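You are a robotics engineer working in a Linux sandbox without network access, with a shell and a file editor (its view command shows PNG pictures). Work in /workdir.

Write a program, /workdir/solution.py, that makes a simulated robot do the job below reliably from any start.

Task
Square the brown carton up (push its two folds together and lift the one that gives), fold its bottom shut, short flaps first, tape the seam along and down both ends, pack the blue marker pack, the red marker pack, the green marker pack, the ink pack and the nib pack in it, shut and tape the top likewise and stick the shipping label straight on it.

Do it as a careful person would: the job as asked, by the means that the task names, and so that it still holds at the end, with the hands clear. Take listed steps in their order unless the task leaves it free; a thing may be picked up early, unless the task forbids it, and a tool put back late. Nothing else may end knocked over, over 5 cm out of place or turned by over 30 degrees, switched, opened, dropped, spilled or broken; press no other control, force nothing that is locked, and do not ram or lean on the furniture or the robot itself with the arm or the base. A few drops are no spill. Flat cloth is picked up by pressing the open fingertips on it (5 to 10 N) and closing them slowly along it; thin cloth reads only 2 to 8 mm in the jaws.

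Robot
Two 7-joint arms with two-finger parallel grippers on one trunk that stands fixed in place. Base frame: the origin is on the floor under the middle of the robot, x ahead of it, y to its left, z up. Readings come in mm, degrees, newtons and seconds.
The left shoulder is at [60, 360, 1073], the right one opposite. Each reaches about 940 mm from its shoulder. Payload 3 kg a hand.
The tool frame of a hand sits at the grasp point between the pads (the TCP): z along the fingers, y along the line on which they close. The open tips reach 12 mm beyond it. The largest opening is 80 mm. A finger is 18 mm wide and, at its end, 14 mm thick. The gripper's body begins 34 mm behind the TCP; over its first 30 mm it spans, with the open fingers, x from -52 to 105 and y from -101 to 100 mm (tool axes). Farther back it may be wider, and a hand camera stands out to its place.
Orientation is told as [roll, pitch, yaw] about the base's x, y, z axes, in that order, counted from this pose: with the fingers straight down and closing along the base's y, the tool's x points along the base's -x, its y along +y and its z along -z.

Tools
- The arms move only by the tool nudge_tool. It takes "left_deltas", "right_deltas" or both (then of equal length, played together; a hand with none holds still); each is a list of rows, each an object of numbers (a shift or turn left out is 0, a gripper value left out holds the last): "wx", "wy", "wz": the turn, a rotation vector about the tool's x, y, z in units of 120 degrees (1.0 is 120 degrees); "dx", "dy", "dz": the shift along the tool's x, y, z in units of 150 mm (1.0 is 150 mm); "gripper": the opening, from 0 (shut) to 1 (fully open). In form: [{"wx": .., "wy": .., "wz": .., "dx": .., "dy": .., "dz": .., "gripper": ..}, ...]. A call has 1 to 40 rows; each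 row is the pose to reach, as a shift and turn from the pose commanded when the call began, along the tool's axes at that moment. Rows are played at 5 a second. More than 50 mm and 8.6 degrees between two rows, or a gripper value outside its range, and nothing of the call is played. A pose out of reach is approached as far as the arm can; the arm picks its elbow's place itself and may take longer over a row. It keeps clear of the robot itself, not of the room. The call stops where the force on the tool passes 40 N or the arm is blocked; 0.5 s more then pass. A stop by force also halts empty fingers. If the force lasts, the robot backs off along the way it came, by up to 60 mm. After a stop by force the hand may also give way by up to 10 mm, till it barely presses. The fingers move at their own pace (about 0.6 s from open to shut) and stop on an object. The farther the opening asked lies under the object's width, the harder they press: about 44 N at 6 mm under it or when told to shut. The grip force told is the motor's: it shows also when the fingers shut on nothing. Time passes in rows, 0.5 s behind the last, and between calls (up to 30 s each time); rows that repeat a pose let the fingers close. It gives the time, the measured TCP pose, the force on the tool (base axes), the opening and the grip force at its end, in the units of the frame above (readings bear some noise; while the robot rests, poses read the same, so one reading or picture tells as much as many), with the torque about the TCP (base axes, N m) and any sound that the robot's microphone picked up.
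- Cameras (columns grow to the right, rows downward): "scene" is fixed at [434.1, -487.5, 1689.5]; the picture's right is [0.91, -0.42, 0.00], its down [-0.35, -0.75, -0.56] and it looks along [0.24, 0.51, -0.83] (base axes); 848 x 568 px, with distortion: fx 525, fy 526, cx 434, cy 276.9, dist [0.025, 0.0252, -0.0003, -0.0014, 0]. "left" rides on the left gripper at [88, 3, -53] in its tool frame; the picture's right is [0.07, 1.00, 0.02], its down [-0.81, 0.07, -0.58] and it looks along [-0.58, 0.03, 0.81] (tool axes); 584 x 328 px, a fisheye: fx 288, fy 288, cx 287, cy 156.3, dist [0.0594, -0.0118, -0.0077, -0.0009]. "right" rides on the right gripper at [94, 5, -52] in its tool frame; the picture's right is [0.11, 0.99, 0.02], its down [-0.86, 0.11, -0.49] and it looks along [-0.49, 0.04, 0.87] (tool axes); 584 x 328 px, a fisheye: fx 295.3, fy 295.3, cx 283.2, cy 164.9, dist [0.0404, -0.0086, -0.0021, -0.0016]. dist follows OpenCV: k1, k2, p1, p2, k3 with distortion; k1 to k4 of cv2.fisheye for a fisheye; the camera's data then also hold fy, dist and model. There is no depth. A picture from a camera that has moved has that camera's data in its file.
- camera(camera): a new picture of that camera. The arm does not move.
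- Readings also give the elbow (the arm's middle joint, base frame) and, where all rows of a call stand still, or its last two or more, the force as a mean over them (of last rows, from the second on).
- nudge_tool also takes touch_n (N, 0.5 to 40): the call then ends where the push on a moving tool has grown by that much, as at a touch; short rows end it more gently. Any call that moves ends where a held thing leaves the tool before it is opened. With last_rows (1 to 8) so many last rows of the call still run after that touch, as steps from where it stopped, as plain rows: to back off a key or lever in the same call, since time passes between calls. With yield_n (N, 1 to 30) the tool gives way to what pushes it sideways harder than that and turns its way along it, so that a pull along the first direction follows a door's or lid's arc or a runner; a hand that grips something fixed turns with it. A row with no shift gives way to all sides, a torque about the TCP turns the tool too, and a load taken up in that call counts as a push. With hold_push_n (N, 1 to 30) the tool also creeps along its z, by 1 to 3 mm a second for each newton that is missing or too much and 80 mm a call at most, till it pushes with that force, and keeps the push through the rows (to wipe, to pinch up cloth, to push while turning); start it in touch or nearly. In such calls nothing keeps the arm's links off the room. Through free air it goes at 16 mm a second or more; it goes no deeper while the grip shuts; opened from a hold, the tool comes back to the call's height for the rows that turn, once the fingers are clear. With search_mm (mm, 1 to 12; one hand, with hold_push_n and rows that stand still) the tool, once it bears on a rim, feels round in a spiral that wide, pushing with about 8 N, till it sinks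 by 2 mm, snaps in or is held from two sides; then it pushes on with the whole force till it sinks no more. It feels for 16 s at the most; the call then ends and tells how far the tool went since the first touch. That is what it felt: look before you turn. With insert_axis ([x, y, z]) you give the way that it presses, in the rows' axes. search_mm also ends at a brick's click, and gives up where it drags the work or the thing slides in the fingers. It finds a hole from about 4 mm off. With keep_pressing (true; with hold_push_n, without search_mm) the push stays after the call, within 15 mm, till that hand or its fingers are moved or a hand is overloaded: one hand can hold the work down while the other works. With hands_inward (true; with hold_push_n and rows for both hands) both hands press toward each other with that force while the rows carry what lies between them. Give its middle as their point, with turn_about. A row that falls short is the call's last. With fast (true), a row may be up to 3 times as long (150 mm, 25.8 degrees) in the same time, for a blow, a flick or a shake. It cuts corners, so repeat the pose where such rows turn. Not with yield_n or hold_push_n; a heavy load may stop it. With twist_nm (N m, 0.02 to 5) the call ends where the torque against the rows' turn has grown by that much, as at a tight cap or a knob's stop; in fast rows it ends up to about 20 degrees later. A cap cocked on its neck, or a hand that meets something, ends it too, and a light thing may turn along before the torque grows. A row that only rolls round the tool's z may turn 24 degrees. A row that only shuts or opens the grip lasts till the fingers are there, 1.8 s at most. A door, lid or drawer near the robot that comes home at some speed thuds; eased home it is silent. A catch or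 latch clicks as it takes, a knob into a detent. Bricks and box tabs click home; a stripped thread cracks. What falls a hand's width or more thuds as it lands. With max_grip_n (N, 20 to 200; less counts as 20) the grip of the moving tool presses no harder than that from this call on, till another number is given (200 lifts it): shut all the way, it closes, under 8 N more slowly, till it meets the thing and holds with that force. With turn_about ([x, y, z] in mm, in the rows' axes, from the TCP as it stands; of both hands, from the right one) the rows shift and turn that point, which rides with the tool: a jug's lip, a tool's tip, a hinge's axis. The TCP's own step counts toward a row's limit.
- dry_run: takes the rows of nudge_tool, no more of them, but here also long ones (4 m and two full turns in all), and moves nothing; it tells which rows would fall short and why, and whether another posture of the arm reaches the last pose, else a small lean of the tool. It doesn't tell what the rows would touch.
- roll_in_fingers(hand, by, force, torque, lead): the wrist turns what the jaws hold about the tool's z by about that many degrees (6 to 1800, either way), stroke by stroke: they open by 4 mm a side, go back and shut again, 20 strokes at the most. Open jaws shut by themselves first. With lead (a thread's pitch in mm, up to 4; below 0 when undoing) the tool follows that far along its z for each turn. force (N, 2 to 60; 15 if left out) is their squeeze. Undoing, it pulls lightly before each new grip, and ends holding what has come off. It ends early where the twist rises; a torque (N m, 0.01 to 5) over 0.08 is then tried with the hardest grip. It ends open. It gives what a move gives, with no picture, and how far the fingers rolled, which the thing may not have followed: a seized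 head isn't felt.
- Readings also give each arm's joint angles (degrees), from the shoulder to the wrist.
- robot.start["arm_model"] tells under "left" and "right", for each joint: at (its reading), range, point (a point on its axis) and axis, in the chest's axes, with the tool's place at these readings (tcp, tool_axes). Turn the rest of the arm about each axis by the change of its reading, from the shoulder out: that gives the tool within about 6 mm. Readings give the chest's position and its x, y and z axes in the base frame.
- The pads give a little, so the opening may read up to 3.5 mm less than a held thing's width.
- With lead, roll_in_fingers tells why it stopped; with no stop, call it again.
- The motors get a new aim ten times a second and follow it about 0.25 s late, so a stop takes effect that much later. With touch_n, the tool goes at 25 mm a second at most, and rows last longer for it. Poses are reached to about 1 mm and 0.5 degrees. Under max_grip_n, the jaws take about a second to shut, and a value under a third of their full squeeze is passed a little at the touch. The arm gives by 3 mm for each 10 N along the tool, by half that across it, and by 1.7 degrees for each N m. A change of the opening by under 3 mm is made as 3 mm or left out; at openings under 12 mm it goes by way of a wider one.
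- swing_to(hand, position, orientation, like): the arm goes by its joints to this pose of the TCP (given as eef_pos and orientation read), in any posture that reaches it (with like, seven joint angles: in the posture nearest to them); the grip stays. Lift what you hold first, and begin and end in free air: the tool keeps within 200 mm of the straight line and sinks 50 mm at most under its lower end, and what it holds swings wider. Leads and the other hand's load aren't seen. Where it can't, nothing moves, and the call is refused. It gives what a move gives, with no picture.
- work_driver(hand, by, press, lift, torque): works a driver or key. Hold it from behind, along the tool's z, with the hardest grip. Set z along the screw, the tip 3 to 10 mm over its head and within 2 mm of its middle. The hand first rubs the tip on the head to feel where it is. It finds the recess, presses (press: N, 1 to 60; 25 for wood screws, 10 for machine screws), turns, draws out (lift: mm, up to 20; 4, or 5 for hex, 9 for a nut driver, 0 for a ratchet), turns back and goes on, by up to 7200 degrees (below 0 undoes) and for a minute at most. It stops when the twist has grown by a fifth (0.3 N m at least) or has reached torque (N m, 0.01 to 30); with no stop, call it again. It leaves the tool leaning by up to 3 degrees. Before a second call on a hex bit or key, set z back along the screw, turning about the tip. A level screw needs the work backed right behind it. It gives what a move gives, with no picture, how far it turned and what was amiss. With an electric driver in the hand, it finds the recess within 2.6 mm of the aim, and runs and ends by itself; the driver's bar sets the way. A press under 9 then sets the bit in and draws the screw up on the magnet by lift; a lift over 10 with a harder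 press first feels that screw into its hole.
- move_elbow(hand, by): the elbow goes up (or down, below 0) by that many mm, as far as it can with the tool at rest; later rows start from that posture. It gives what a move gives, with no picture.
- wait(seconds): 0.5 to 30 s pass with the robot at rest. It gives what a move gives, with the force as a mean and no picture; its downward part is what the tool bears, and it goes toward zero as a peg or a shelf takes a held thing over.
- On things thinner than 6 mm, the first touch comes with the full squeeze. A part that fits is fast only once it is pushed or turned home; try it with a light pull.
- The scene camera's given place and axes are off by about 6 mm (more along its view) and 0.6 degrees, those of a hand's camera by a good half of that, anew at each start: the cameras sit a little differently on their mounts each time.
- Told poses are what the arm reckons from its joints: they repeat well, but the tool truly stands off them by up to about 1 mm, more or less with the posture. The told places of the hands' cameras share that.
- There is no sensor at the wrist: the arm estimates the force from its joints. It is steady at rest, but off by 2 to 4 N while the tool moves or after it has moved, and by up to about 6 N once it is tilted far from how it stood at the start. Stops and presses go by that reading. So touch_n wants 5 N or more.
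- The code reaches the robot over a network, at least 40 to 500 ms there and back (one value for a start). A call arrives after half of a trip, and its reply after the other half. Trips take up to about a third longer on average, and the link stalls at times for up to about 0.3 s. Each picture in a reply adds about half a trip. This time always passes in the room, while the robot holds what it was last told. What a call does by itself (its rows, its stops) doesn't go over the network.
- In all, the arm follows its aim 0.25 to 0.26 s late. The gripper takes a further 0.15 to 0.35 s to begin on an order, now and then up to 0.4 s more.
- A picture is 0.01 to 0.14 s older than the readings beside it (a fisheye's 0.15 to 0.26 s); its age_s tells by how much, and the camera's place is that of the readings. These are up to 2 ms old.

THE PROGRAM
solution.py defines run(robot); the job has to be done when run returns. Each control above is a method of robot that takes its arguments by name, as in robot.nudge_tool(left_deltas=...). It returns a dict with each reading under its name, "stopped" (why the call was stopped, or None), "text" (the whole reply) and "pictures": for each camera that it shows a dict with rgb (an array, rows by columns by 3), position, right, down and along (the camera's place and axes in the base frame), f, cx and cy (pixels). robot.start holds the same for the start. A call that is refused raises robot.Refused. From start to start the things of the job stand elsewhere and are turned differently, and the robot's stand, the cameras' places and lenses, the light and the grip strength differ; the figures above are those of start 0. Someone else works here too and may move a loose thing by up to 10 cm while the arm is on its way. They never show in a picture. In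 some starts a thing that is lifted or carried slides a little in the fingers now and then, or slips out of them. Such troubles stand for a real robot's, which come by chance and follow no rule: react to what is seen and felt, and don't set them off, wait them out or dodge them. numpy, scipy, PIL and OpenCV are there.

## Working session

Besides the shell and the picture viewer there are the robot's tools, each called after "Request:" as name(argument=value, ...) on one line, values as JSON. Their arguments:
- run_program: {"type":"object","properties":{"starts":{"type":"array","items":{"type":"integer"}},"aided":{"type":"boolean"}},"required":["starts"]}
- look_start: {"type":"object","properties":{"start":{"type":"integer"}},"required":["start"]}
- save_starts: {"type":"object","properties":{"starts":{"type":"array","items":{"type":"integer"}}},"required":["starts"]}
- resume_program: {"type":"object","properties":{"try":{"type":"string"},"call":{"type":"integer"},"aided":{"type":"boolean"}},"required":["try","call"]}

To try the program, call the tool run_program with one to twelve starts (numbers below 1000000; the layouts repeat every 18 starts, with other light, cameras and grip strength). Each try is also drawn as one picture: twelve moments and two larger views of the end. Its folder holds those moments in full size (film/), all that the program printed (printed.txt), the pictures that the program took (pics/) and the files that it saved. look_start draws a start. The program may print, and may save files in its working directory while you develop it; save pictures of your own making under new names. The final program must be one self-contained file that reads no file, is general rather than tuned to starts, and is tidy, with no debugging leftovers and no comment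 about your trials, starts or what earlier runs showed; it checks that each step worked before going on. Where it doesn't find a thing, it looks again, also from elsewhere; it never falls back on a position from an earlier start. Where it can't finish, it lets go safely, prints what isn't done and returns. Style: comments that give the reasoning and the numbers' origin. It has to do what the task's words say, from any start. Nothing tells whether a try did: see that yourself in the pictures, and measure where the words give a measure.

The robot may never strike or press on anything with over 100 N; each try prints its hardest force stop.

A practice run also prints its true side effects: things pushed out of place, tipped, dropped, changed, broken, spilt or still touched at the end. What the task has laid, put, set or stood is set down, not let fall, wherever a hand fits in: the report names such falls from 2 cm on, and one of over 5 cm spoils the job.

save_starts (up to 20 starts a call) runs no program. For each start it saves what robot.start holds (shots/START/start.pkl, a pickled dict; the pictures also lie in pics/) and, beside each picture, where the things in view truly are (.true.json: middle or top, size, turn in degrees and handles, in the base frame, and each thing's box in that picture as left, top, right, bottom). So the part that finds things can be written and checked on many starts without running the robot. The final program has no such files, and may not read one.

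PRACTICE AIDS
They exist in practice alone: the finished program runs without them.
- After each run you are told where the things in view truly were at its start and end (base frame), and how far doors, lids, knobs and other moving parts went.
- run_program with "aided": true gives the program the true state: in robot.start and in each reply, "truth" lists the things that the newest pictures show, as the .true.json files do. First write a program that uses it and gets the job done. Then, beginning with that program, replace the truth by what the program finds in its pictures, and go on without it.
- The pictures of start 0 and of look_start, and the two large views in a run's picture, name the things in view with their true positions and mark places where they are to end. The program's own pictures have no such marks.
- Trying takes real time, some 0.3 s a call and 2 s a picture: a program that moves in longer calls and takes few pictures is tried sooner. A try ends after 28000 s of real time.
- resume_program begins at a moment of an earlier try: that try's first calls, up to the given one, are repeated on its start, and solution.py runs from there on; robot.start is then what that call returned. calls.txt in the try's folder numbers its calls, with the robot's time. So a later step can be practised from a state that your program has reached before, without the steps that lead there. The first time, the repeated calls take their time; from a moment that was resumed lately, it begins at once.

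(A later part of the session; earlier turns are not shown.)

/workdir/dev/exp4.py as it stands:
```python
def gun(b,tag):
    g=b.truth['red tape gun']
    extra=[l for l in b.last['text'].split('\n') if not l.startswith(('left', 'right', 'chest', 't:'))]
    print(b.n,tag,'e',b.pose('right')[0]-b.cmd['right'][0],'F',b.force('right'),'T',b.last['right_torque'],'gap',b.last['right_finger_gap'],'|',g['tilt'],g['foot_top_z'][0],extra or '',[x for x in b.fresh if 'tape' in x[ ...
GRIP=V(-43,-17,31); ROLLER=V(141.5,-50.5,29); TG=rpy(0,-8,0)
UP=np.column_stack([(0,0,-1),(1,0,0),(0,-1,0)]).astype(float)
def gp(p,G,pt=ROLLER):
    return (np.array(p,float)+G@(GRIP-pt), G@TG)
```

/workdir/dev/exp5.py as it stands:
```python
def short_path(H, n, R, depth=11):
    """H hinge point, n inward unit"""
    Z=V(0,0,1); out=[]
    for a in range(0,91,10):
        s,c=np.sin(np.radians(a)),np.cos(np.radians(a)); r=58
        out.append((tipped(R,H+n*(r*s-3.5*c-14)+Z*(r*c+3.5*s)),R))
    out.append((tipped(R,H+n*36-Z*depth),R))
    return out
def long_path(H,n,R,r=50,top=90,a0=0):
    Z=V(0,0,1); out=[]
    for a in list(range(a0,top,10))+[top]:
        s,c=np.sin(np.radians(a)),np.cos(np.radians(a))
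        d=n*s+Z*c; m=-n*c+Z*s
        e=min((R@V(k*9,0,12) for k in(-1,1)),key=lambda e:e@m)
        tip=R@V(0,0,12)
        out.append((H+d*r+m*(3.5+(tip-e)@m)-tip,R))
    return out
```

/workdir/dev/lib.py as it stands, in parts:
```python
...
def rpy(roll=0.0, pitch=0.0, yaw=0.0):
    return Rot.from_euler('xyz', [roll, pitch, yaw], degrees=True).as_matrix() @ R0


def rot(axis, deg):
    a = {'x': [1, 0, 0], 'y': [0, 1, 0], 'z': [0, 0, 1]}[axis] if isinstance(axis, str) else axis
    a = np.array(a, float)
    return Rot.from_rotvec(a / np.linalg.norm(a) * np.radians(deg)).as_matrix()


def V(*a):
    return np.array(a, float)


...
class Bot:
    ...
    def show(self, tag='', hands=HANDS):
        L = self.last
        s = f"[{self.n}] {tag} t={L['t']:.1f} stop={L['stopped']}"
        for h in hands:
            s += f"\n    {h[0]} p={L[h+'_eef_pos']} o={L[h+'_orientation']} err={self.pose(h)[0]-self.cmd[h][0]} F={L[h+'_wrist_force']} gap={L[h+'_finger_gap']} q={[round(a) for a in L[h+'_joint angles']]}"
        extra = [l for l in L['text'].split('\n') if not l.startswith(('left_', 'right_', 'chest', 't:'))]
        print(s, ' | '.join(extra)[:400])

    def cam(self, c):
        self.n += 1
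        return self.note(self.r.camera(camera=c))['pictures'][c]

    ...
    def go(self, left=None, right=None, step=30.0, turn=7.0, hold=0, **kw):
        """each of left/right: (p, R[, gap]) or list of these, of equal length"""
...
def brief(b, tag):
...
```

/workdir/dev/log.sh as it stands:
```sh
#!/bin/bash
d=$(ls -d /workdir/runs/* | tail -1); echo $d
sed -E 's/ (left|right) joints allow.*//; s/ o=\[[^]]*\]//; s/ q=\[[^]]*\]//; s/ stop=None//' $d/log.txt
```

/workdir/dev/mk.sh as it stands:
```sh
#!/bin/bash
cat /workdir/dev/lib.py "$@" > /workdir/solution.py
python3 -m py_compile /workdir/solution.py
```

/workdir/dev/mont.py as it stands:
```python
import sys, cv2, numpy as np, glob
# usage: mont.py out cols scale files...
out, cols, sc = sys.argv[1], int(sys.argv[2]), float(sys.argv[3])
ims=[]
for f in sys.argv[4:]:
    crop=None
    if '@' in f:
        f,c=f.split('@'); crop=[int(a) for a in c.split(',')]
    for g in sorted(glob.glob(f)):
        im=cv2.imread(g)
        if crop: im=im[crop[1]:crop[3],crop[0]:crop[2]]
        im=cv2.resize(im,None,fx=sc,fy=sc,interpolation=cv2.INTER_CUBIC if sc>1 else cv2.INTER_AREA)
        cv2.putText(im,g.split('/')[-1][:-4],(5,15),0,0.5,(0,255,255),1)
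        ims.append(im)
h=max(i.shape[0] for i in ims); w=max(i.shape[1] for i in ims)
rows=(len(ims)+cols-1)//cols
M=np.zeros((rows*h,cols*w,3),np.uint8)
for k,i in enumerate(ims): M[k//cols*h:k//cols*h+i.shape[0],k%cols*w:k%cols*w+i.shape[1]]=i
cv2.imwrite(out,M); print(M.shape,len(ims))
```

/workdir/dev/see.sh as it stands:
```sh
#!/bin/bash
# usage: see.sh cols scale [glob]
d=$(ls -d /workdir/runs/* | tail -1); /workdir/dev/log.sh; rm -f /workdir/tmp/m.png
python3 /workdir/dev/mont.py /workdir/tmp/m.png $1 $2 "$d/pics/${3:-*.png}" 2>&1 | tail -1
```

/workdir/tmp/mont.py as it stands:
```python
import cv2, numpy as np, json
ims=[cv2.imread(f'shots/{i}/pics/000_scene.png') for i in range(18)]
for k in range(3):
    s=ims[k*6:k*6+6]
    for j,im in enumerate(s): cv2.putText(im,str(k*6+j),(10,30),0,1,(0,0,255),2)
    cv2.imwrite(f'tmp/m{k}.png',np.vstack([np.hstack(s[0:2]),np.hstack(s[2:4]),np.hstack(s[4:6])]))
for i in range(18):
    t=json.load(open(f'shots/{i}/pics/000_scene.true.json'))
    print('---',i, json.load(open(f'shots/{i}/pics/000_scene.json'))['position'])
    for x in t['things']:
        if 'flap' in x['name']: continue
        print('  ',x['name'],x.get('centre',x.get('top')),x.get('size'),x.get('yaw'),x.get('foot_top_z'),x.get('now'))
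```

Request:
resume_program(try="028_start4", call=109, aided=true)

```text
start 4: the program ran to its end; ended at 300 s after 18 calls; force stops 0; side effects: order gun is still touched; picture: runs/031_start4/film.png
truly, at the start (base frame, mm): brown carton middle [697.0, 52.0, 742.0], turned -89.0 degrees; marker pack middle [607.0, 320.0, 751.0], turned -87.0 degrees; brown carton inside top [652.0, 51.0, 818.0], turned -89.0 degrees; marker pack middle [704.0, 295.0, 751.0], turned -83.0 degrees; marker pack middle [810.0, 298.0, 751.0], turned -82.0 degrees; ink pack middle [891.0, 334.0, 760.0], turned -71.0 degrees; nib pack middle [883.0, 190.0, 760.0], turned -96.0 degrees; shipping label middle [764.0, -461.0, 815.0], turned -95.0 degrees; red tape gun middle [710.0, -317.0, 769.0], turned 1.0 degrees; brown carton back bottom flap middle [611.0, -100.0, 751.0], turned to 0.0 degrees (shut 90.0, open 0.0); brown carton back wall middle [700.0, -98.0, 751.0], turned to 178.0 degrees (shut 90.0, open 0.0); brown carton back top flap middle [789.0, -96.0, 751.0], turned to 0.0 degrees (shut 90.0, open 0.0); brown carton left bottom flap middle [611.0, 85.0, 748.0], turned to 0.0 degrees (shut 90.0, open 0.0); brown carton front bottom flap middle [608.0, 50.0, 742.0], turned to 0.0 degrees (shut 90.0, open 0.0); brown carton left wall middle [696.0, 87.0, 748.0], turned to 2.0 degrees (shut 90.0, open 0.0); label feeder middle [789.0, -463.0, 777.0], turned -95.0 degrees
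truly, at the end (base frame, mm): brown carton middle [626.0, 56.0, 866.0], turned 180.0 degrees; marker pack middle [607.0, 320.0, 751.0], turned -87.0 degrees; brown carton inside top [625.0, -21.0, 911.0], turned 180.0 degrees; marker pack middle [704.0, 298.0, 751.0], turned -84.0 degrees; marker pack middle [810.0, 298.0, 751.0], turned -82.0 degrees; ink pack middle [891.0, 334.0, 760.0], turned -71.0 degrees; nib pack middle [883.0, 190.0, 760.0], turned -96.0 degrees; shipping label middle [764.0, -461.0, 815.0], turned -95.0 degrees; red tape gun middle [831.0, -21.0, 1023.0], turned -48.0 degrees; brown carton front bottom flap middle [626.0, 33.0, 948.0], turned to 36.7 degrees (shut 90.0, open 0.0); brown carton left bottom flap middle [699.0, -22.0, 916.0], turned to 85.3 degrees (shut 90.0, open 0.0); brown carton right bottom flap middle [551.0, -20.0, 916.0], turned to 85.7 degrees (shut 90.0, open 0.0); brown carton left wall middle [737.0, -22.0, 866.0], turned to 90.1 degrees (shut 90.0, open 0.0); brown carton back bottom flap middle [625.0, -77.0, 949.0], turned to 32.8 degrees (shut 90.0, open 0.0); brown carton right wall middle [513.0, -20.0, 866.0], turned to 90.1 degrees (shut 90.0, open 0.0); brown carton back wall middle [625.0, -98.0, 866.0], turned to 89.9 degrees (shut 90.0, open 0.0)
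truly, parts that move: brown carton back bottom flap turns from 90 (shut) to 0 (open) degrees: 0 at the start, 0 to 33.4 on the way, 32.8 at the end; brown carton back wall turns from 90 (shut) to 0 (open) degrees: 178 at the start, 89.8 to 178 on the way, 89.9 at the end; brown carton back top flap turns from 90 (shut) to 0 (open) degrees: 0 at the start, 0 to 1.3 on the way, 1.3 at the end; brown carton left bottom flap turns from 90 (shut) to 0 (open) degrees: 0 at the start, 0 to 87.1 on the way, 85.3 at the end; brown carton front bottom flap turns from 90 (shut) to 0 (open) degrees: 0 at the start, 0 to 55 on the way, 36.7 at the end; brown carton left wall turns from 90 (shut) to 0 (open) degrees: 2 at the start, 2 to 90.2 on the way, 90.1 at the end; brown carton right bottom flap turns from 90 (shut) to 0 (open) degrees: 85.3 at the start, 85.3 to 87.5 on the way, 85.7 at the end; brown carton right wall turns from 90 (shut) to 0 (open) degrees: 89.8 at the start, 89.8 to 90.2 on the way, 90.1 at the end
```

```bash
cd /workdir && dev/see.sh 2 1 | cut -c1-420
```

```text
/workdir/runs/031_start4
0  t=256 lF=[-4,1,2] e=0.0 g=30.4 rF=[-1,0,2] e=0.0 g=80.1 c=[563,-38,866] yaw=-90 tilt=90 bb=33 fb=30 lb=85 lw=90 rb=85 rw=90
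4 pinch t=266 lF=[-2,-1,4] e=1.1 g=3.4 rF=[-1,0,2] e=0.2 g=80.1 c=[563,-39,866] yaw=-90 tilt=90 bb=33 fb=55 lb=87 lw=90 rb=88 rw=90
5 yaw t=271 lF=[-1,0,2] e=1.2 g=3.4 rF=[0,0,2] e=0.2 g=80.1 c=[623,53,866] yaw=-180 tilt=84 bb=27 fb=50 lb=87 lw=90 rb=87 rw=90
8 down t=276 lF=[-2,2,1] e=1.1 g=30.4 rF=[0,0,2] e=0.2 g=80.1 c=[626,56,866] yaw=180 tilt=90 bb=33 fb=37 lb=85 lw=90 rb=86 rw=90
11 grip e [-0.  0.  0.] F [-1.3  0.4  3.5] T [0.11, 0.3, 0.08] gap 22.1 | 0 740.0  
12 tilt e [ 0.  -0.2  0.6] F [-0.5  0.1 -4.4] T [0.03, 0.06, -0.04] gap 22.1 | 44 740.0  
13 lift e [-0.1 -0.1  0.2] F [-0.2  2.  -3.8] T [-0.12, 0.0, 0.25] gap 22.1 | 54 835.0  
14 erect e [-0.1 -0.2  0.4] F [-0.7  1.7 -8.5] T [0.59, 0.03, -0.05] gap 22.1 | 90 889.0  
15 erect e [-0.5 -0.3  0.4] F [-1.4  0.4 -7.6] T [0.42, -0.03, -0.08] gap 22.1 | 90 889.0  
16 erect e [ 0.4 -0.8  0.4] F [-0.4  2.  -6.8] T [0.3, 0.05, 0.04] gap 22.1 | 90 869.0  
[16]  t=299.1
    l p=[561.2, 99.3, 1080.0] err=[ 1.2 -0.7  0. ] F=[-0.5, 0.6, 0.2] gap=79.8
    r p=[813.9, -22.8, 1064.9] err=[ 0.4 -0.8  0.4] F=[-0.4, 2.0, -6.8] gap=22.1
16  t=299 lF=[0,1,0] e=1.4 g=79.8 rF=[0,2,-7] e=1.0 g=22.1 c=[626,56,866] yaw=180 tilt=90 bb=33 fb=37 lb=85 lw=90 rb=86 rw=90
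{'name': 'brown carton', 'centre': [626.0, 56.0, 866.0], 'size': [220.0, 101.0, 4.0], 'yaw': 180.0, 'tilt': 90, 'foot_top_z': [816.0, 917.0]}
{'name': 'marker pack', 'centre': [607.0, 320.0, 751.0], 'size': [151.0, 53.0, 22.0], 'yaw': -87.0, 'tilt': 0, 'foot_top_z': [740.0, 762.0]}
{'name': 'brown carton inside', 'top': [625.0, -21.0, 911.0], 'size': [208.0, 138.0], 'yaw': 180.0}
{'name': 'marker pack', 'centre': [704.0, 298.0, 751.0], 'size': [151.0, 53.0, 22.0], 'yaw': -84.0, 'tilt': 0, 'foot_top_z': [740.0, 762.0]}
{'name': 'marker pack', 'centre': [810.0, 298.0, 751.0], 'size': [151.0, 53.0, 22.0], 'yaw': -82.0, 'tilt': 0, 'foot_top_z': [740.0, 762.0]}
{'name': 'ink pack', 'centre': [891.0, 334.0, 760.0], 'size': [77.0, 43.0, 41.0], 'yaw': -71.0, 'tilt': 0, 'foot_top_z': [740.0, 781.0]}
{'name': 'nib pack', 'centre': [883.0, 190.0, 760.0], 'size': [77.0, 43.0, 41.0], 'yaw': -96.0, 'tilt': 0, 'foot_top_z': [740.0, 781.0]}
{'name': 'shipping label', 'centre': [764.0, -461.0, 815.0], 'size': [76.0, 114.0, 0.0], 'yaw': -95.0, 'tilt': 0, 'foot_top_z': [814.0, 816.0]}
{'name': 'red tape gun', 'centre': [831.0, -21.0, 1023.0], 'size': [307.0, 125.0, 58.0], 'yaw': -48.0, 'tilt': 90, 'foot_top_z': [869.0, 1177.0], 'handles': [[813.0, -20.0, 1117.0]]}
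{'name': 'brown carton front bottom flap', 'centre': [626.0, 33.0, 948.0], 'handles': [[661.0, 15.0, 972.0]], 'moves': 'turns', 'axis': [1.0, -0.01, 0.0], 'pivot': [626.0, 56.0, 917.0], 'now': 36.7, 'shut_open': [90.0, 0.0]}
{'name': 'brown carton left bottom flap', 'centre': [699.0, -22.0, 916.0], 'handles': [[669.0, -46.0, 919.0]], 'moves': 'turns', 'axis': [-0.01, -1.0, 0.0], 'pivot': [737.0, -22.0, 913.0], 'now': 85.3, 'shut_open': [90.0, 0.0]}
{'name': 'brown carton right bottom flap', 'centre': [551.0, -20.0, 916.0], 'handles': [[581.0, 3.0, 918.0]], 'moves': 'turns', 'axis': [0.01, 1.0, 0.0], 'pivot': [513.0, -20.0, 913.0], 'now': 85.7, 'shut_open': [90.0, 0.0]}
{'name': 'brown carton left wall', 'centre': [737.0, -22.0, 866.0], 'moves': 'turns', 'axis': [0.0, 0.0, 1.0], 'pivot': [735.0, -97.0, 866.0], 'now': 90.1, 'shut_open': [90.0, 0.0]}
{'name': 'brown carton back bottom flap', 'centre': [625.0, -77.0, 949.0], 'handles': [[589.0, -61.0, 974.0]], 'moves': 'turns', 'axis': [-1.0, 0.01, 0.0], 'pivot': [625.0, -98.0, 917.0], 'now': 32.8, 'shut_open': [90.0, 0.0]}
{'name': 'brown carton right wall', 'centre': [513.0, -20.0, 866.0], 'moves': 'turns', 'axis': [0.0, 0.0, 1.0], 'pivot': [516.0, 55.0, 866.0], 'now': 90.1, 'shut_open': [90.0, 0.0]}
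{'name': 'brown carton back wall', 'centre': [625.0, -98.0, 866.0], 'moves': 'turns', 'axis': [0.0, 0.0, 1.0], 'pivot': [515.0, -95.0, 866.0], 'now': 89.9, 'shut_open': [90.0, 0.0]}
(1136, 1696, 3) 3
```

View /workdir/tmp/m.png

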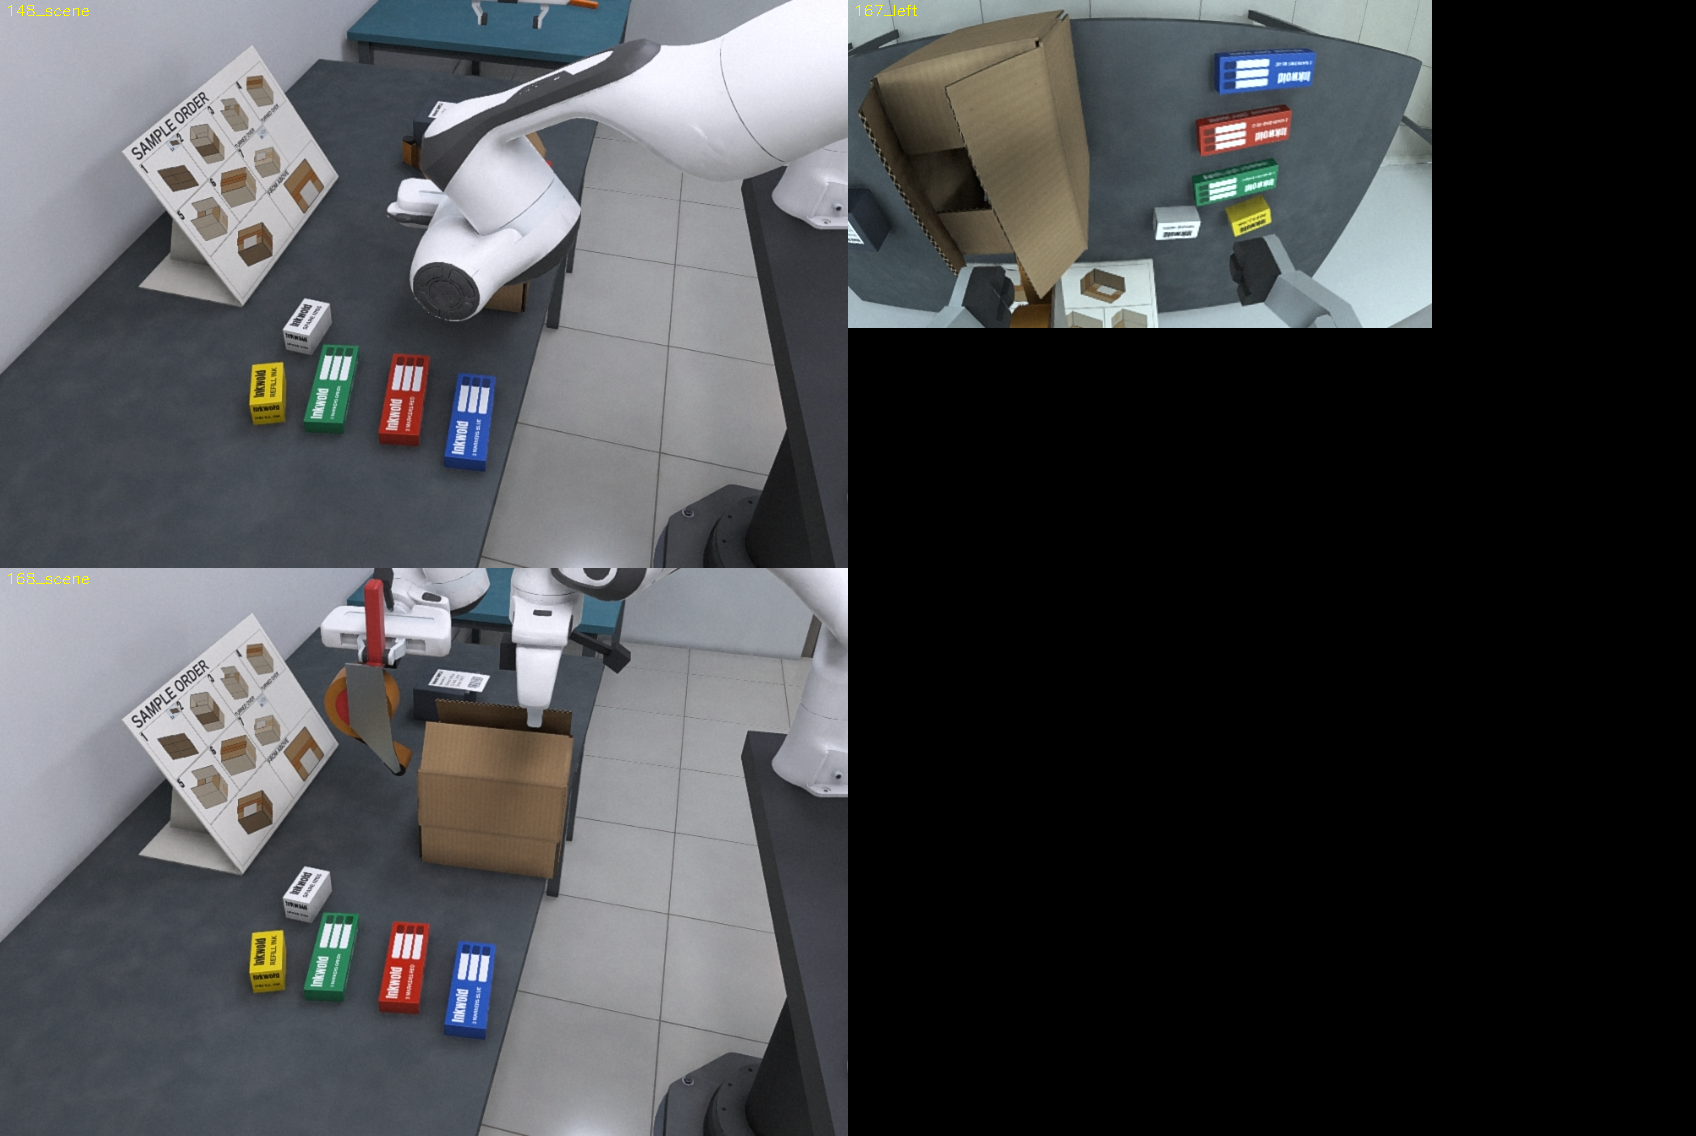

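```bash
cd /workdir && tail -3 runs/031_start4/calls.txt && cat > dev/exp3.py <<'EOF'
def run(robot):
    b = Bot(robot); brief(b,'')
    RL=rot('y',-25)@rpy()
    b.go(left=[(V(545,-20,1010),RL),(V(545,-20,979),RL)],step=12,hold=2); brief(b,'str')
    b.go(left=[(V(545,-20,975),None,50),(V(545,-20,960),None,34),(V(545,-20,945),None,30)],step=5,hold=2); brief(b,'str')
    for z in (934,930):
        b.go(left=(V(545,-20,z),None),step=4,hold=3); brief(b,f'z{z}')
    Y=-22
    for x in (756,752,749,746):
        b.go(right=gp(V(x,Y,865),UP),hold=3,step=3); gun(b,f'x{x}'); brief(b,'')
    for z in (890,915):
        b.go(right=gp(V(746,Y,z),UP),hold=3,step=4); gun(b,f'z{z}'); brief(b,'')
    b.cam('scene')
    b.go(right=[gp(V(738+8*np.cos(a),Y,918+9*np.sin(a)),UP) for a in np.radians([0,20,40,60,75,90])],hold=3,step=4); gun(b,'edge'); brief(b,'')
    b.go(right=gp(V(680,Y,927),UP),hold=3,step=5); gun(b,'top'); brief(b,'')
    b.cam('left'); b.cam('right'); b.cam('scene')
EOF
dev/mk.sh dev/exp4.py dev/exp5.py dev/exp3.py
```

```text
125 299.1 s nudge_tool
126 299.2 s camera
127 299.4 s camera
```

Request:
resume_program(try="031_start4", call=125, aided=true)

```text
start 4: the program ran to its end; ended at 329 s after 16 calls; force stops 0; side effects: order carton back bottom is still touched; order carton front bottom is still touched; order gun is still touched; picture: runs/032_start4/film.png
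truly, at the start (base frame, mm): brown carton middle [697.0, 52.0, 742.0], turned -89.0 degrees; marker pack middle [607.0, 320.0, 751.0], turned -87.0 degrees; brown carton inside top [652.0, 51.0, 818.0], turned -89.0 degrees; marker pack middle [704.0, 295.0, 751.0], turned -83.0 degrees; marker pack middle [810.0, 298.0, 751.0], turned -82.0 degrees; ink pack middle [891.0, 334.0, 760.0], turned -71.0 degrees; nib pack middle [883.0, 190.0, 760.0], turned -96.0 degrees; shipping label middle [764.0, -461.0, 815.0], turned -95.0 degrees; red tape gun middle [710.0, -317.0, 769.0], turned 1.0 degrees; brown carton back bottom flap middle [611.0, -100.0, 751.0], turned to 0.0 degrees (shut 90.0, open 0.0); brown carton back wall middle [700.0, -98.0, 751.0], turned to 178.0 degrees (shut 90.0, open 0.0); brown carton back top flap middle [789.0, -96.0, 751.0], turned to 0.0 degrees (shut 90.0, open 0.0); brown carton left bottom flap middle [611.0, 85.0, 748.0], turned to 0.0 degrees (shut 90.0, open 0.0); brown carton front bottom flap middle [608.0, 50.0, 742.0], turned to 0.0 degrees (shut 90.0, open 0.0); brown carton left wall middle [696.0, 87.0, 748.0], turned to 2.0 degrees (shut 90.0, open 0.0); label feeder middle [789.0, -463.0, 777.0], turned -95.0 degrees
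truly, at the end (base frame, mm): brown carton middle [626.0, 58.0, 866.0], turned 179.0 degrees; marker pack middle [607.0, 320.0, 751.0], turned -87.0 degrees; brown carton inside top [625.0, -19.0, 911.0], turned 179.0 degrees; marker pack middle [704.0, 298.0, 751.0], turned -84.0 degrees; marker pack middle [810.0, 298.0, 751.0], turned -82.0 degrees; ink pack middle [891.0, 334.0, 760.0], turned -71.0 degrees; nib pack middle [883.0, 190.0, 760.0], turned -96.0 degrees; shipping label middle [764.0, -461.0, 815.0], turned -95.0 degrees; brown carton right bottom flap middle [551.0, -18.0, 913.0], turned to 90.0 degrees (shut 90.0, open 0.0); red tape gun middle [730.0, -22.0, 1072.0], turned -116.0 degrees; brown carton right wall middle [513.0, -18.0, 866.0], turned to 89.9 degrees (shut 90.0, open 0.0); brown carton back bottom flap middle [624.0, -57.0, 917.0], turned to 90.3 degrees (shut 90.0, open 0.0); brown carton front bottom flap middle [625.0, 20.0, 917.0], turned to 90.3 degrees (shut 90.0, open 0.0); brown carton back wall middle [624.0, -96.0, 866.0], turned to 90.1 degrees (shut 90.0, open 0.0); brown carton left bottom flap middle [699.0, -20.0, 913.0], turned to 90.0 degrees (shut 90.0, open 0.0); brown carton right top flap middle [513.0, -17.0, 782.0], turned to -0.0 degrees (shut 90.0, open 0.0)
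truly, parts that move: brown carton back bottom flap turns from 90 (shut) to 0 (open) degrees: 0 at the start, 0 to 90.3 on the way, 90.3 at the end; brown carton back wall turns from 90 (shut) to 0 (open) degrees: 178 at the start, 89.8 to 178 on the way, 90.1 at the end; brown carton back top flap turns from 90 (shut) to 0 (open) degrees: 0 at the start, 0 to 1.3 on the way, 1.3 at the end; brown carton left bottom flap turns from 90 (shut) to 0 (open) degrees: 0 at the start, 0 to 90 on the way, 90 at the end; brown carton front bottom flap turns from 90 (shut) to 0 (open) degrees: 0 at the start, 0 to 90.3 on the way, 90.3 at the end; brown carton left wall turns from 90 (shut) to 0 (open) degrees: 2 at the start, 2 to 90.2 on the way, 90.1 at the end; brown carton right bottom flap turns from 90 (shut) to 0 (open) degrees: 85.3 at the start, 85.3 to 90 on the way, 90 at the end; brown carton right wall turns from 90 (shut) to 0 (open) degrees: 89.8 at the start, 89.8 to 90.2 on the way, 89.9 at the end
```

```bash
cd /workdir && dev/see.sh 2 0.9 | cut -c1-420
```

```text
/workdir/runs/032_start4
0  t=299 lF=[0,1,0] e=0.0 g=79.8 rF=[0,2,-7] e=0.0 g=22.1 c=[626,56,866] yaw=180 tilt=90 bb=33 fb=37 lb=85 lw=90 rb=86 rw=90
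1 str t=303 lF=[-1,2,3] e=0.9 g=79.8 rF=[-1,1,-7] e=0.1 g=22.1 c=[626,56,866] yaw=179 tilt=90 bb=40 bw=90 fb=39 lb=86 rb=86 rw=90
2 str t=306 lF=[-2,0,11] e=4.2 g=29.4 rF=[-1,1,-7] e=0.2 g=22.1 c=[626,58,866] yaw=179 tilt=90 bb=76 bw=90 fb=76 lb=89 rb=89 rw=90
3 z934 t=307 lF=[-1,0,11] e=3.3 g=29.1 rF=[-1,1,-7] e=0.3 g=22.1 c=[626,58,866] yaw=179 tilt=90 bb=87 bw=90 fb=87 lb=90 rb=90 rw=90
4 z930 t=309 lF=[-2,-1,11] e=3.8 g=28.9 rF=[-1,1,-7] e=0.3 g=22.1 c=[626,58,866] yaw=179 tilt=90 bb=90 bw=90 fb=90 lb=90 rb=90 rw=90
5 x756 e [-0.4 -0.4 -0.1] F [ 0.6 -0.4 -6.2] T [0.42, -0.03, 0.15] gap 22.1 | 89 854.0  
5  t=312 lF=[-2,-1,11] e=3.8 g=28.9 rF=[1,0,-6] e=0.6 g=22.1 c=[626,58,866] yaw=179 tilt=90 bb=90 bw=90 fb=90 lb=90 rb=90 rw=90
6 x752 e [-0.4 -0.2  0.3] F [-0.1  1.3 -7.9] T [0.65, 0.13, 0.01] gap 22.1 | 89 854.0  
6  t=314 lF=[-2,-1,11] e=3.8 g=28.9 rF=[0,1,-8] e=0.5 g=22.1 c=[626,58,866] yaw=179 tilt=90 bb=90 bw=90 fb=90 lb=90 rb=90 rw=90
7 x749 e [ 0.9 -0.4  0.6] F [ 0.2  0.  -7.9] T [0.57, -0.22, -0.04] gap 22.1 | 89 854.0  
7  t=315 lF=[-3,0,11] e=3.8 g=28.9 rF=[0,0,-8] e=1.2 g=22.1 c=[626,58,866] yaw=179 tilt=90 bb=90 bw=90 fb=90 lb=90 rb=90 rw=90
8 x746 e [0.6 0.  1. ] F [ 4.6  0.2 -7.8] T [0.56, -0.64, 0.01] gap 22.1 | 89 854.0  
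8  t=317 lF=[-3,0,11] e=3.8 g=28.9 rF=[5,0,-8] e=1.2 g=22.1 c=[626,58,867] yaw=179 tilt=90 bb=90 bw=90 fb=90 lb=90 rb=90 rw=90
9 z890 e [ 0.7 -0.2  1.3] F [ 1.6  1.4 -7.9] T [0.35, -0.57, -0.29] gap 22.1 | 89 879.0  
9  t=319 lF=[-4,0,11] e=3.8 g=28.9 rF=[2,1,-8] e=1.5 g=22.1 c=[626,58,867] yaw=179 tilt=90 bb=90 bw=90 fb=90 lb=90 rb=90 rw=90
10 z915 e [0.  0.4 1. ] F [ 3.4  1.9 -7.5] T [0.5, -0.65, -0.06] gap 22.1 | 89 904.0 ['heard: rip'] 
10  t=322 lF=[-3,0,12] e=3.8 g=28.9 rF=[3,2,-8] e=1.1 g=22.1 c=[626,58,867] yaw=179 tilt=90 bb=90 bw=90 fb=90 lb=90 rb=90 rw=90
12 edge e [ 0.1 -0.3  1. ] F [ 1.3  1.8 -5.6] T [0.5, -0.01, 0.18] gap 22.1 | 89 916.0  
12  t=325 lF=[-2,-1,11] e=3.8 g=28.9 rF=[1,2,-6] e=1.0 g=22.1 c=[626,58,866] yaw=179 tilt=90 bb=90 bw=90 fb=90 lb=90 rb=90 rw=90
13 top e [-0.2 -0.1  2.4] F [ 0.4  2.3 -0.6] T [0.71, 0.18, 0.0] gap 22.1 | 89 918.0 ['heard: rip, rip'] 
13  t=328 lF=[-2,-1,11] e=3.5 g=28.9 rF=[0,2,-1] e=2.4 g=22.1 c=[626,58,866] yaw=179 tilt=90 bb=90 bw=90 fb=90 lb=90 rb=90 rw=90
(1022, 1526, 3) 4
```

View /workdir/tmp/m.png

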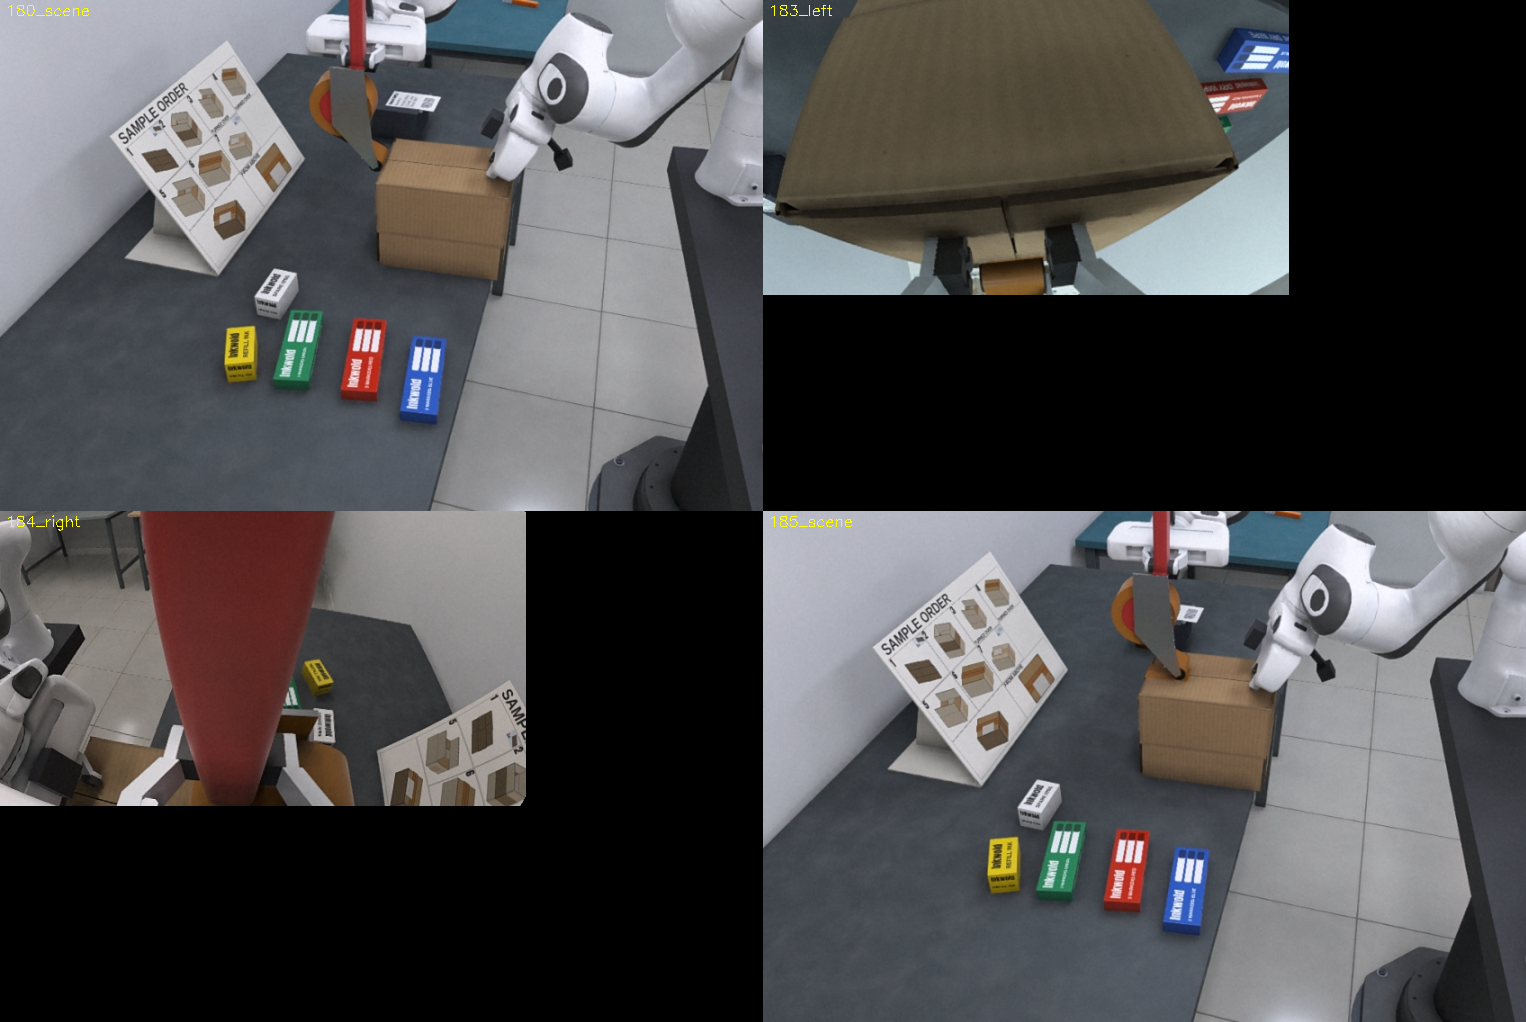

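```bash
cd /workdir
cat > dev/exp3.py <<'EOF'
def run(robot):
    b = Bot(robot); brief(b,'')
    Y=-20
    b.go(right=gp(V(650,Y,927),UP),hold=3,step=5); gun(b,'top'); brief(b,'')
    b.go(left=(V(520,-20,1000),None,80),step=10); brief(b,'lifted')
    S=rot('x',-80)@rpy(0,0,90)
    b.go(left=[(V(480,200,1050),rpy()),(V(600,150,880),S)]); brief(b,'side')
    b.cam('left')
    for x in (600,550,512):
        b.go(right=gp(V(x,Y,927),UP),hold=3,step=5); gun(b,'top'); brief(b,'')
    b.cam('left'); b.cam('scene')
    b.go(left=(V(520,130,830),S))
    for a in (20,40,60):
        G=rot('y',-a)@UP
        b.go(right=gp(V(511-9*np.sin(np.radians(a)),Y,918+9*np.cos(np.radians(a))),G),hold=3,step=5); gun(b,f'a{a}'); brief(b,'')
    b.cam('left')
    for z in (915,890,865):
        b.go(right=gp(V(502,Y,z),G),hold=3,step=4); gun(b,f'z{z}'); brief(b,'')
    b.cam('left'); b.show('')
EOF
dev/mk.sh dev/exp4.py dev/exp5.py dev/exp3.py; tail -5 runs/032_start4/calls.txt
```

```text
137 324.6 s nudge_tool
138 328.2 s nudge_tool
139 328.3 s camera
140 328.5 s camera
141 328.7 s camera
```

Request:
resume_program(try="032_start4", call=138, aided=true)

```text
start 4: the program ran to its end; ended at 369 s after 18 calls; force stops 0; side effects: order gun is still touched; picture: runs/033_start4/film.png
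truly, at the start (base frame, mm): brown carton middle [697.0, 52.0, 742.0], turned -89.0 degrees; marker pack middle [607.0, 320.0, 751.0], turned -87.0 degrees; brown carton inside top [652.0, 51.0, 818.0], turned -89.0 degrees; marker pack middle [704.0, 295.0, 751.0], turned -83.0 degrees; marker pack middle [810.0, 298.0, 751.0], turned -82.0 degrees; ink pack middle [891.0, 334.0, 760.0], turned -71.0 degrees; nib pack middle [883.0, 190.0, 760.0], turned -96.0 degrees; shipping label middle [764.0, -461.0, 815.0], turned -95.0 degrees; red tape gun middle [710.0, -317.0, 769.0], turned 1.0 degrees; brown carton back bottom flap middle [611.0, -100.0, 751.0], turned to 0.0 degrees (shut 90.0, open 0.0); brown carton back wall middle [700.0, -98.0, 751.0], turned to 178.0 degrees (shut 90.0, open 0.0); brown carton back top flap middle [789.0, -96.0, 751.0], turned to 0.0 degrees (shut 90.0, open 0.0); brown carton left bottom flap middle [611.0, 85.0, 748.0], turned to 0.0 degrees (shut 90.0, open 0.0); brown carton front bottom flap middle [608.0, 50.0, 742.0], turned to 0.0 degrees (shut 90.0, open 0.0); brown carton left wall middle [696.0, 87.0, 748.0], turned to 2.0 degrees (shut 90.0, open 0.0); label feeder middle [789.0, -463.0, 777.0], turned -95.0 degrees
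truly, at the end (base frame, mm): brown carton middle [629.0, 58.0, 866.0], turned 179.0 degrees; marker pack middle [607.0, 320.0, 751.0], turned -87.0 degrees; brown carton inside top [628.0, -19.0, 911.0], turned 179.0 degrees; marker pack middle [704.0, 298.0, 751.0], turned -84.0 degrees; marker pack middle [810.0, 298.0, 751.0], turned -82.0 degrees; ink pack middle [891.0, 334.0, 760.0], turned -71.0 degrees; nib pack middle [883.0, 190.0, 760.0], turned -96.0 degrees; shipping label middle [764.0, -461.0, 815.0], turned -95.0 degrees; red tape gun middle [403.0, -21.0, 979.0], turned -1.0 degrees; brown carton front top flap middle [629.0, 57.0, 778.0], turned to 1.4 degrees (shut 90.0, open 0.0); brown carton right wall middle [516.0, -18.0, 866.0], turned to 89.9 degrees (shut 90.0, open 0.0); brown carton right top flap middle [516.0, -18.0, 782.0], turned to -0.0 degrees (shut 90.0, open 0.0); brown carton right bottom flap middle [555.0, -18.0, 913.0], turned to 90.0 degrees (shut 90.0, open 0.0); brown carton front bottom flap middle [629.0, 19.0, 917.0], turned to 90.3 degrees (shut 90.0, open 0.0); brown carton back bottom flap middle [628.0, -58.0, 917.0], turned to 90.3 degrees (shut 90.0, open 0.0); brown carton left bottom flap middle [702.0, -20.0, 913.0], turned to 90.0 degrees (shut 90.0, open 0.0)
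truly, parts that move: brown carton back bottom flap turns from 90 (shut) to 0 (open) degrees: 0 at the start, 0 to 90.3 on the way, 90.3 at the end; brown carton back wall turns from 90 (shut) to 0 (open) degrees: 178 at the start, 89.9 to 178 on the way, 90.1 at the end; brown carton back top flap turns from 90 (shut) to 0 (open) degrees: 0 at the start, 0 to 0.8 on the way, 0.6 at the end; brown carton left bottom flap turns from 90 (shut) to 0 (open) degrees: 0 at the start, 0 to 90 on the way, 90 at the end; brown carton front bottom flap turns from 90 (shut) to 0 (open) degrees: 0 at the start, 0 to 90.3 on the way, 90.3 at the end; brown carton left wall turns from 90 (shut) to 0 (open) degrees: 2 at the start, 2 to 90.1 on the way, 89.9 at the end; brown carton right bottom flap turns from 90 (shut) to 0 (open) degrees: 85.7 at the start, 85.7 to 90 on the way, 90 at the end; brown carton right wall turns from 90 (shut) to 0 (open) degrees: 90.1 at the start, 89.9 to 90.1 on the way, 89.9 at the end
```

```bash
cd /workdir && dev/see.sh 2 1.2 '*left.png' | cut -c1-420
```

```text
/workdir/runs/033_start4
0  t=328 lF=[-2,-1,11] e=0.0 g=28.9 rF=[0,2,-1] e=0.0 g=22.1 c=[626,58,866] yaw=179 tilt=90 bb=90 bw=90 fb=90 lb=90 rb=90 rw=90
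1 top e [0.5 0.3 2.4] F [3.  1.4 7.9] T [0.75, 0.24, 0.18] gap 22.1 | 90 918.0 ['heard: rip'] 
1  t=331 lF=[-2,-1,11] e=0.1 g=28.9 rF=[3,1,8] e=2.5 g=22.1 c=[626,58,866] yaw=179 tilt=90 bb=90 bw=90 fb=90 lb=90 rb=90 rw=90
2 lifted t=333 lF=[-1,0,0] e=3.9 g=80.1 rF=[3,1,8] e=2.5 g=22.1 c=[626,58,866] yaw=179 tilt=90 bb=90 fb=90 lb=90 lw=90 rb=90 rw=90
3 side t=338 lF=[-3,1,2] e=3.0 g=80.1 rF=[0,2,8] e=2.2 g=22.1 c=[626,58,866] yaw=179 tilt=90 bb=90 fb=90 ft=2 lb=90 lw=90 rb=90 rw=90
5 top e [0.8 0.3 2.3] F [ 2.8  3.  10.5] T [0.66, 0.28, 0.05] gap 22.1 | 90 918.0 ['heard: rip, rip'] 
5  t=342 lF=[-3,2,3] e=3.0 g=80.1 rF=[3,3,10] e=2.5 g=22.1 c=[626,58,866] yaw=179 tilt=90 bb=90 fb=90 ft=2 lb=90 rb=90 rw=90
6 top e [ 0.9 -0.1  2. ] F [ 2.1  2.7 12.1] T [0.49, 0.43, 0.13] gap 22.1 | 90 918.0 ['heard: rip, rip'] 
6  t=345 lF=[-4,2,2] e=3.0 g=80.1 rF=[2,3,12] e=2.2 g=22.1 c=[626,58,866] yaw=179 tilt=90 bb=90 fb=90 ft=2 lb=90 rb=90 rw=90
7 top e [0.3 0.8 0.7] F [0.3 1.6 9.5] T [0.26, 0.78, 0.01] gap 22.1 | 89 915.0 ['heard: rip'] 
7  t=348 lF=[-4,1,2] e=3.0 g=80.1 rF=[0,2,10] e=1.1 g=22.1 c=[609,58,877] yaw=179 tilt=90 bb=90 fb=90 lb=90 lw=90 rb=90 rw=90
11 a20 e [ 0.9 -0.2  0.4] F [0.9 0.9 6. ] T [0.63, -0.19, 0.16] gap 22.1 | 90 914.0  
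11  t=354 lF=[-4,1,2] e=3.3 g=80.1 rF=[1,1,6] e=1.0 g=22.1 c=[618,58,872] yaw=179 tilt=90 bb=90 fb=90 lb=90 rb=90 rw=90
12 a40 e [ 0.4 -0.7 -2.9] F [-0.9  0.9 -5.8] T [0.39, 0.18, 0.0] gap 22.1 | 89 908.0  
12  t=358 lF=[-4,2,0] e=3.3 g=80.1 rF=[-1,1,-6] e=3.0 g=22.1 c=[628,58,866] yaw=179 tilt=90 bb=90 bw=90 fb=90 lb=90 rb=90 rw=90
13 a60 e [ 0.3 -1.  -3.3] F [-0.2  1.5 -5.8] T [0.28, 0.24, 0.05] gap 22.1 | 89 905.0  
13  t=362 lF=[-3,2,1] e=3.3 g=80.1 rF=[0,2,-6] e=3.4 g=22.1 c=[629,58,866] yaw=179 tilt=90 bb=90 bw=90 fb=90 lb=90 rb=90 rw=90
15 z915 e [ 0.  -0.3 -3.2] F [ 0.5  1.5 -5.2] T [0.24, 0.29, 0.24] gap 22.1 | 89 898.0  
15  t=364 lF=[-3,2,2] e=3.3 g=80.1 rF=[0,2,-5] e=3.2 g=22.1 c=[629,58,866] yaw=179 tilt=90 bb=90 bw=90 fb=90 lb=90 rb=90 rw=90
16 z890 e [ 0.6 -0.7 -3.1] F [ 0.   1.4 -4.4] T [0.13, 0.12, 0.13] gap 22.1 | 89 873.0  
16  t=367 lF=[-4,2,2] e=3.3 g=80.1 rF=[0,1,-4] e=3.2 g=22.1 c=[629,58,866] yaw=179 tilt=90 bb=90 bw=90 fb=90 lb=90 rb=90 rw=90
17 z865 e [ 0.5 -1.3 -2.9] F [-1.5  0.9 -7.3] T [0.53, 0.35, 0.02] gap 22.1 | 89 848.0  
17  t=369 lF=[-4,2,1] e=3.3 g=80.1 rF=[-2,1,-7] e=3.2 g=22.1 c=[629,58,866] yaw=179 tilt=90 bb=90 bw=90 fb=90 lb=90 rb=90 rw=90
[18]  t=369.2
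    l p=[519.6, 131.6, 827.1] err=[-0.4  1.6 -2.9] F=[-4.3, 1.7, 1.3] gap=80.1
    r p=[359.5, -23.3, 983.4] err=[ 0.5 -1.3 -2.9] F=[-1.5, 0.9, -7.3] gap=22.1
(788, 1402, 3) 4
```

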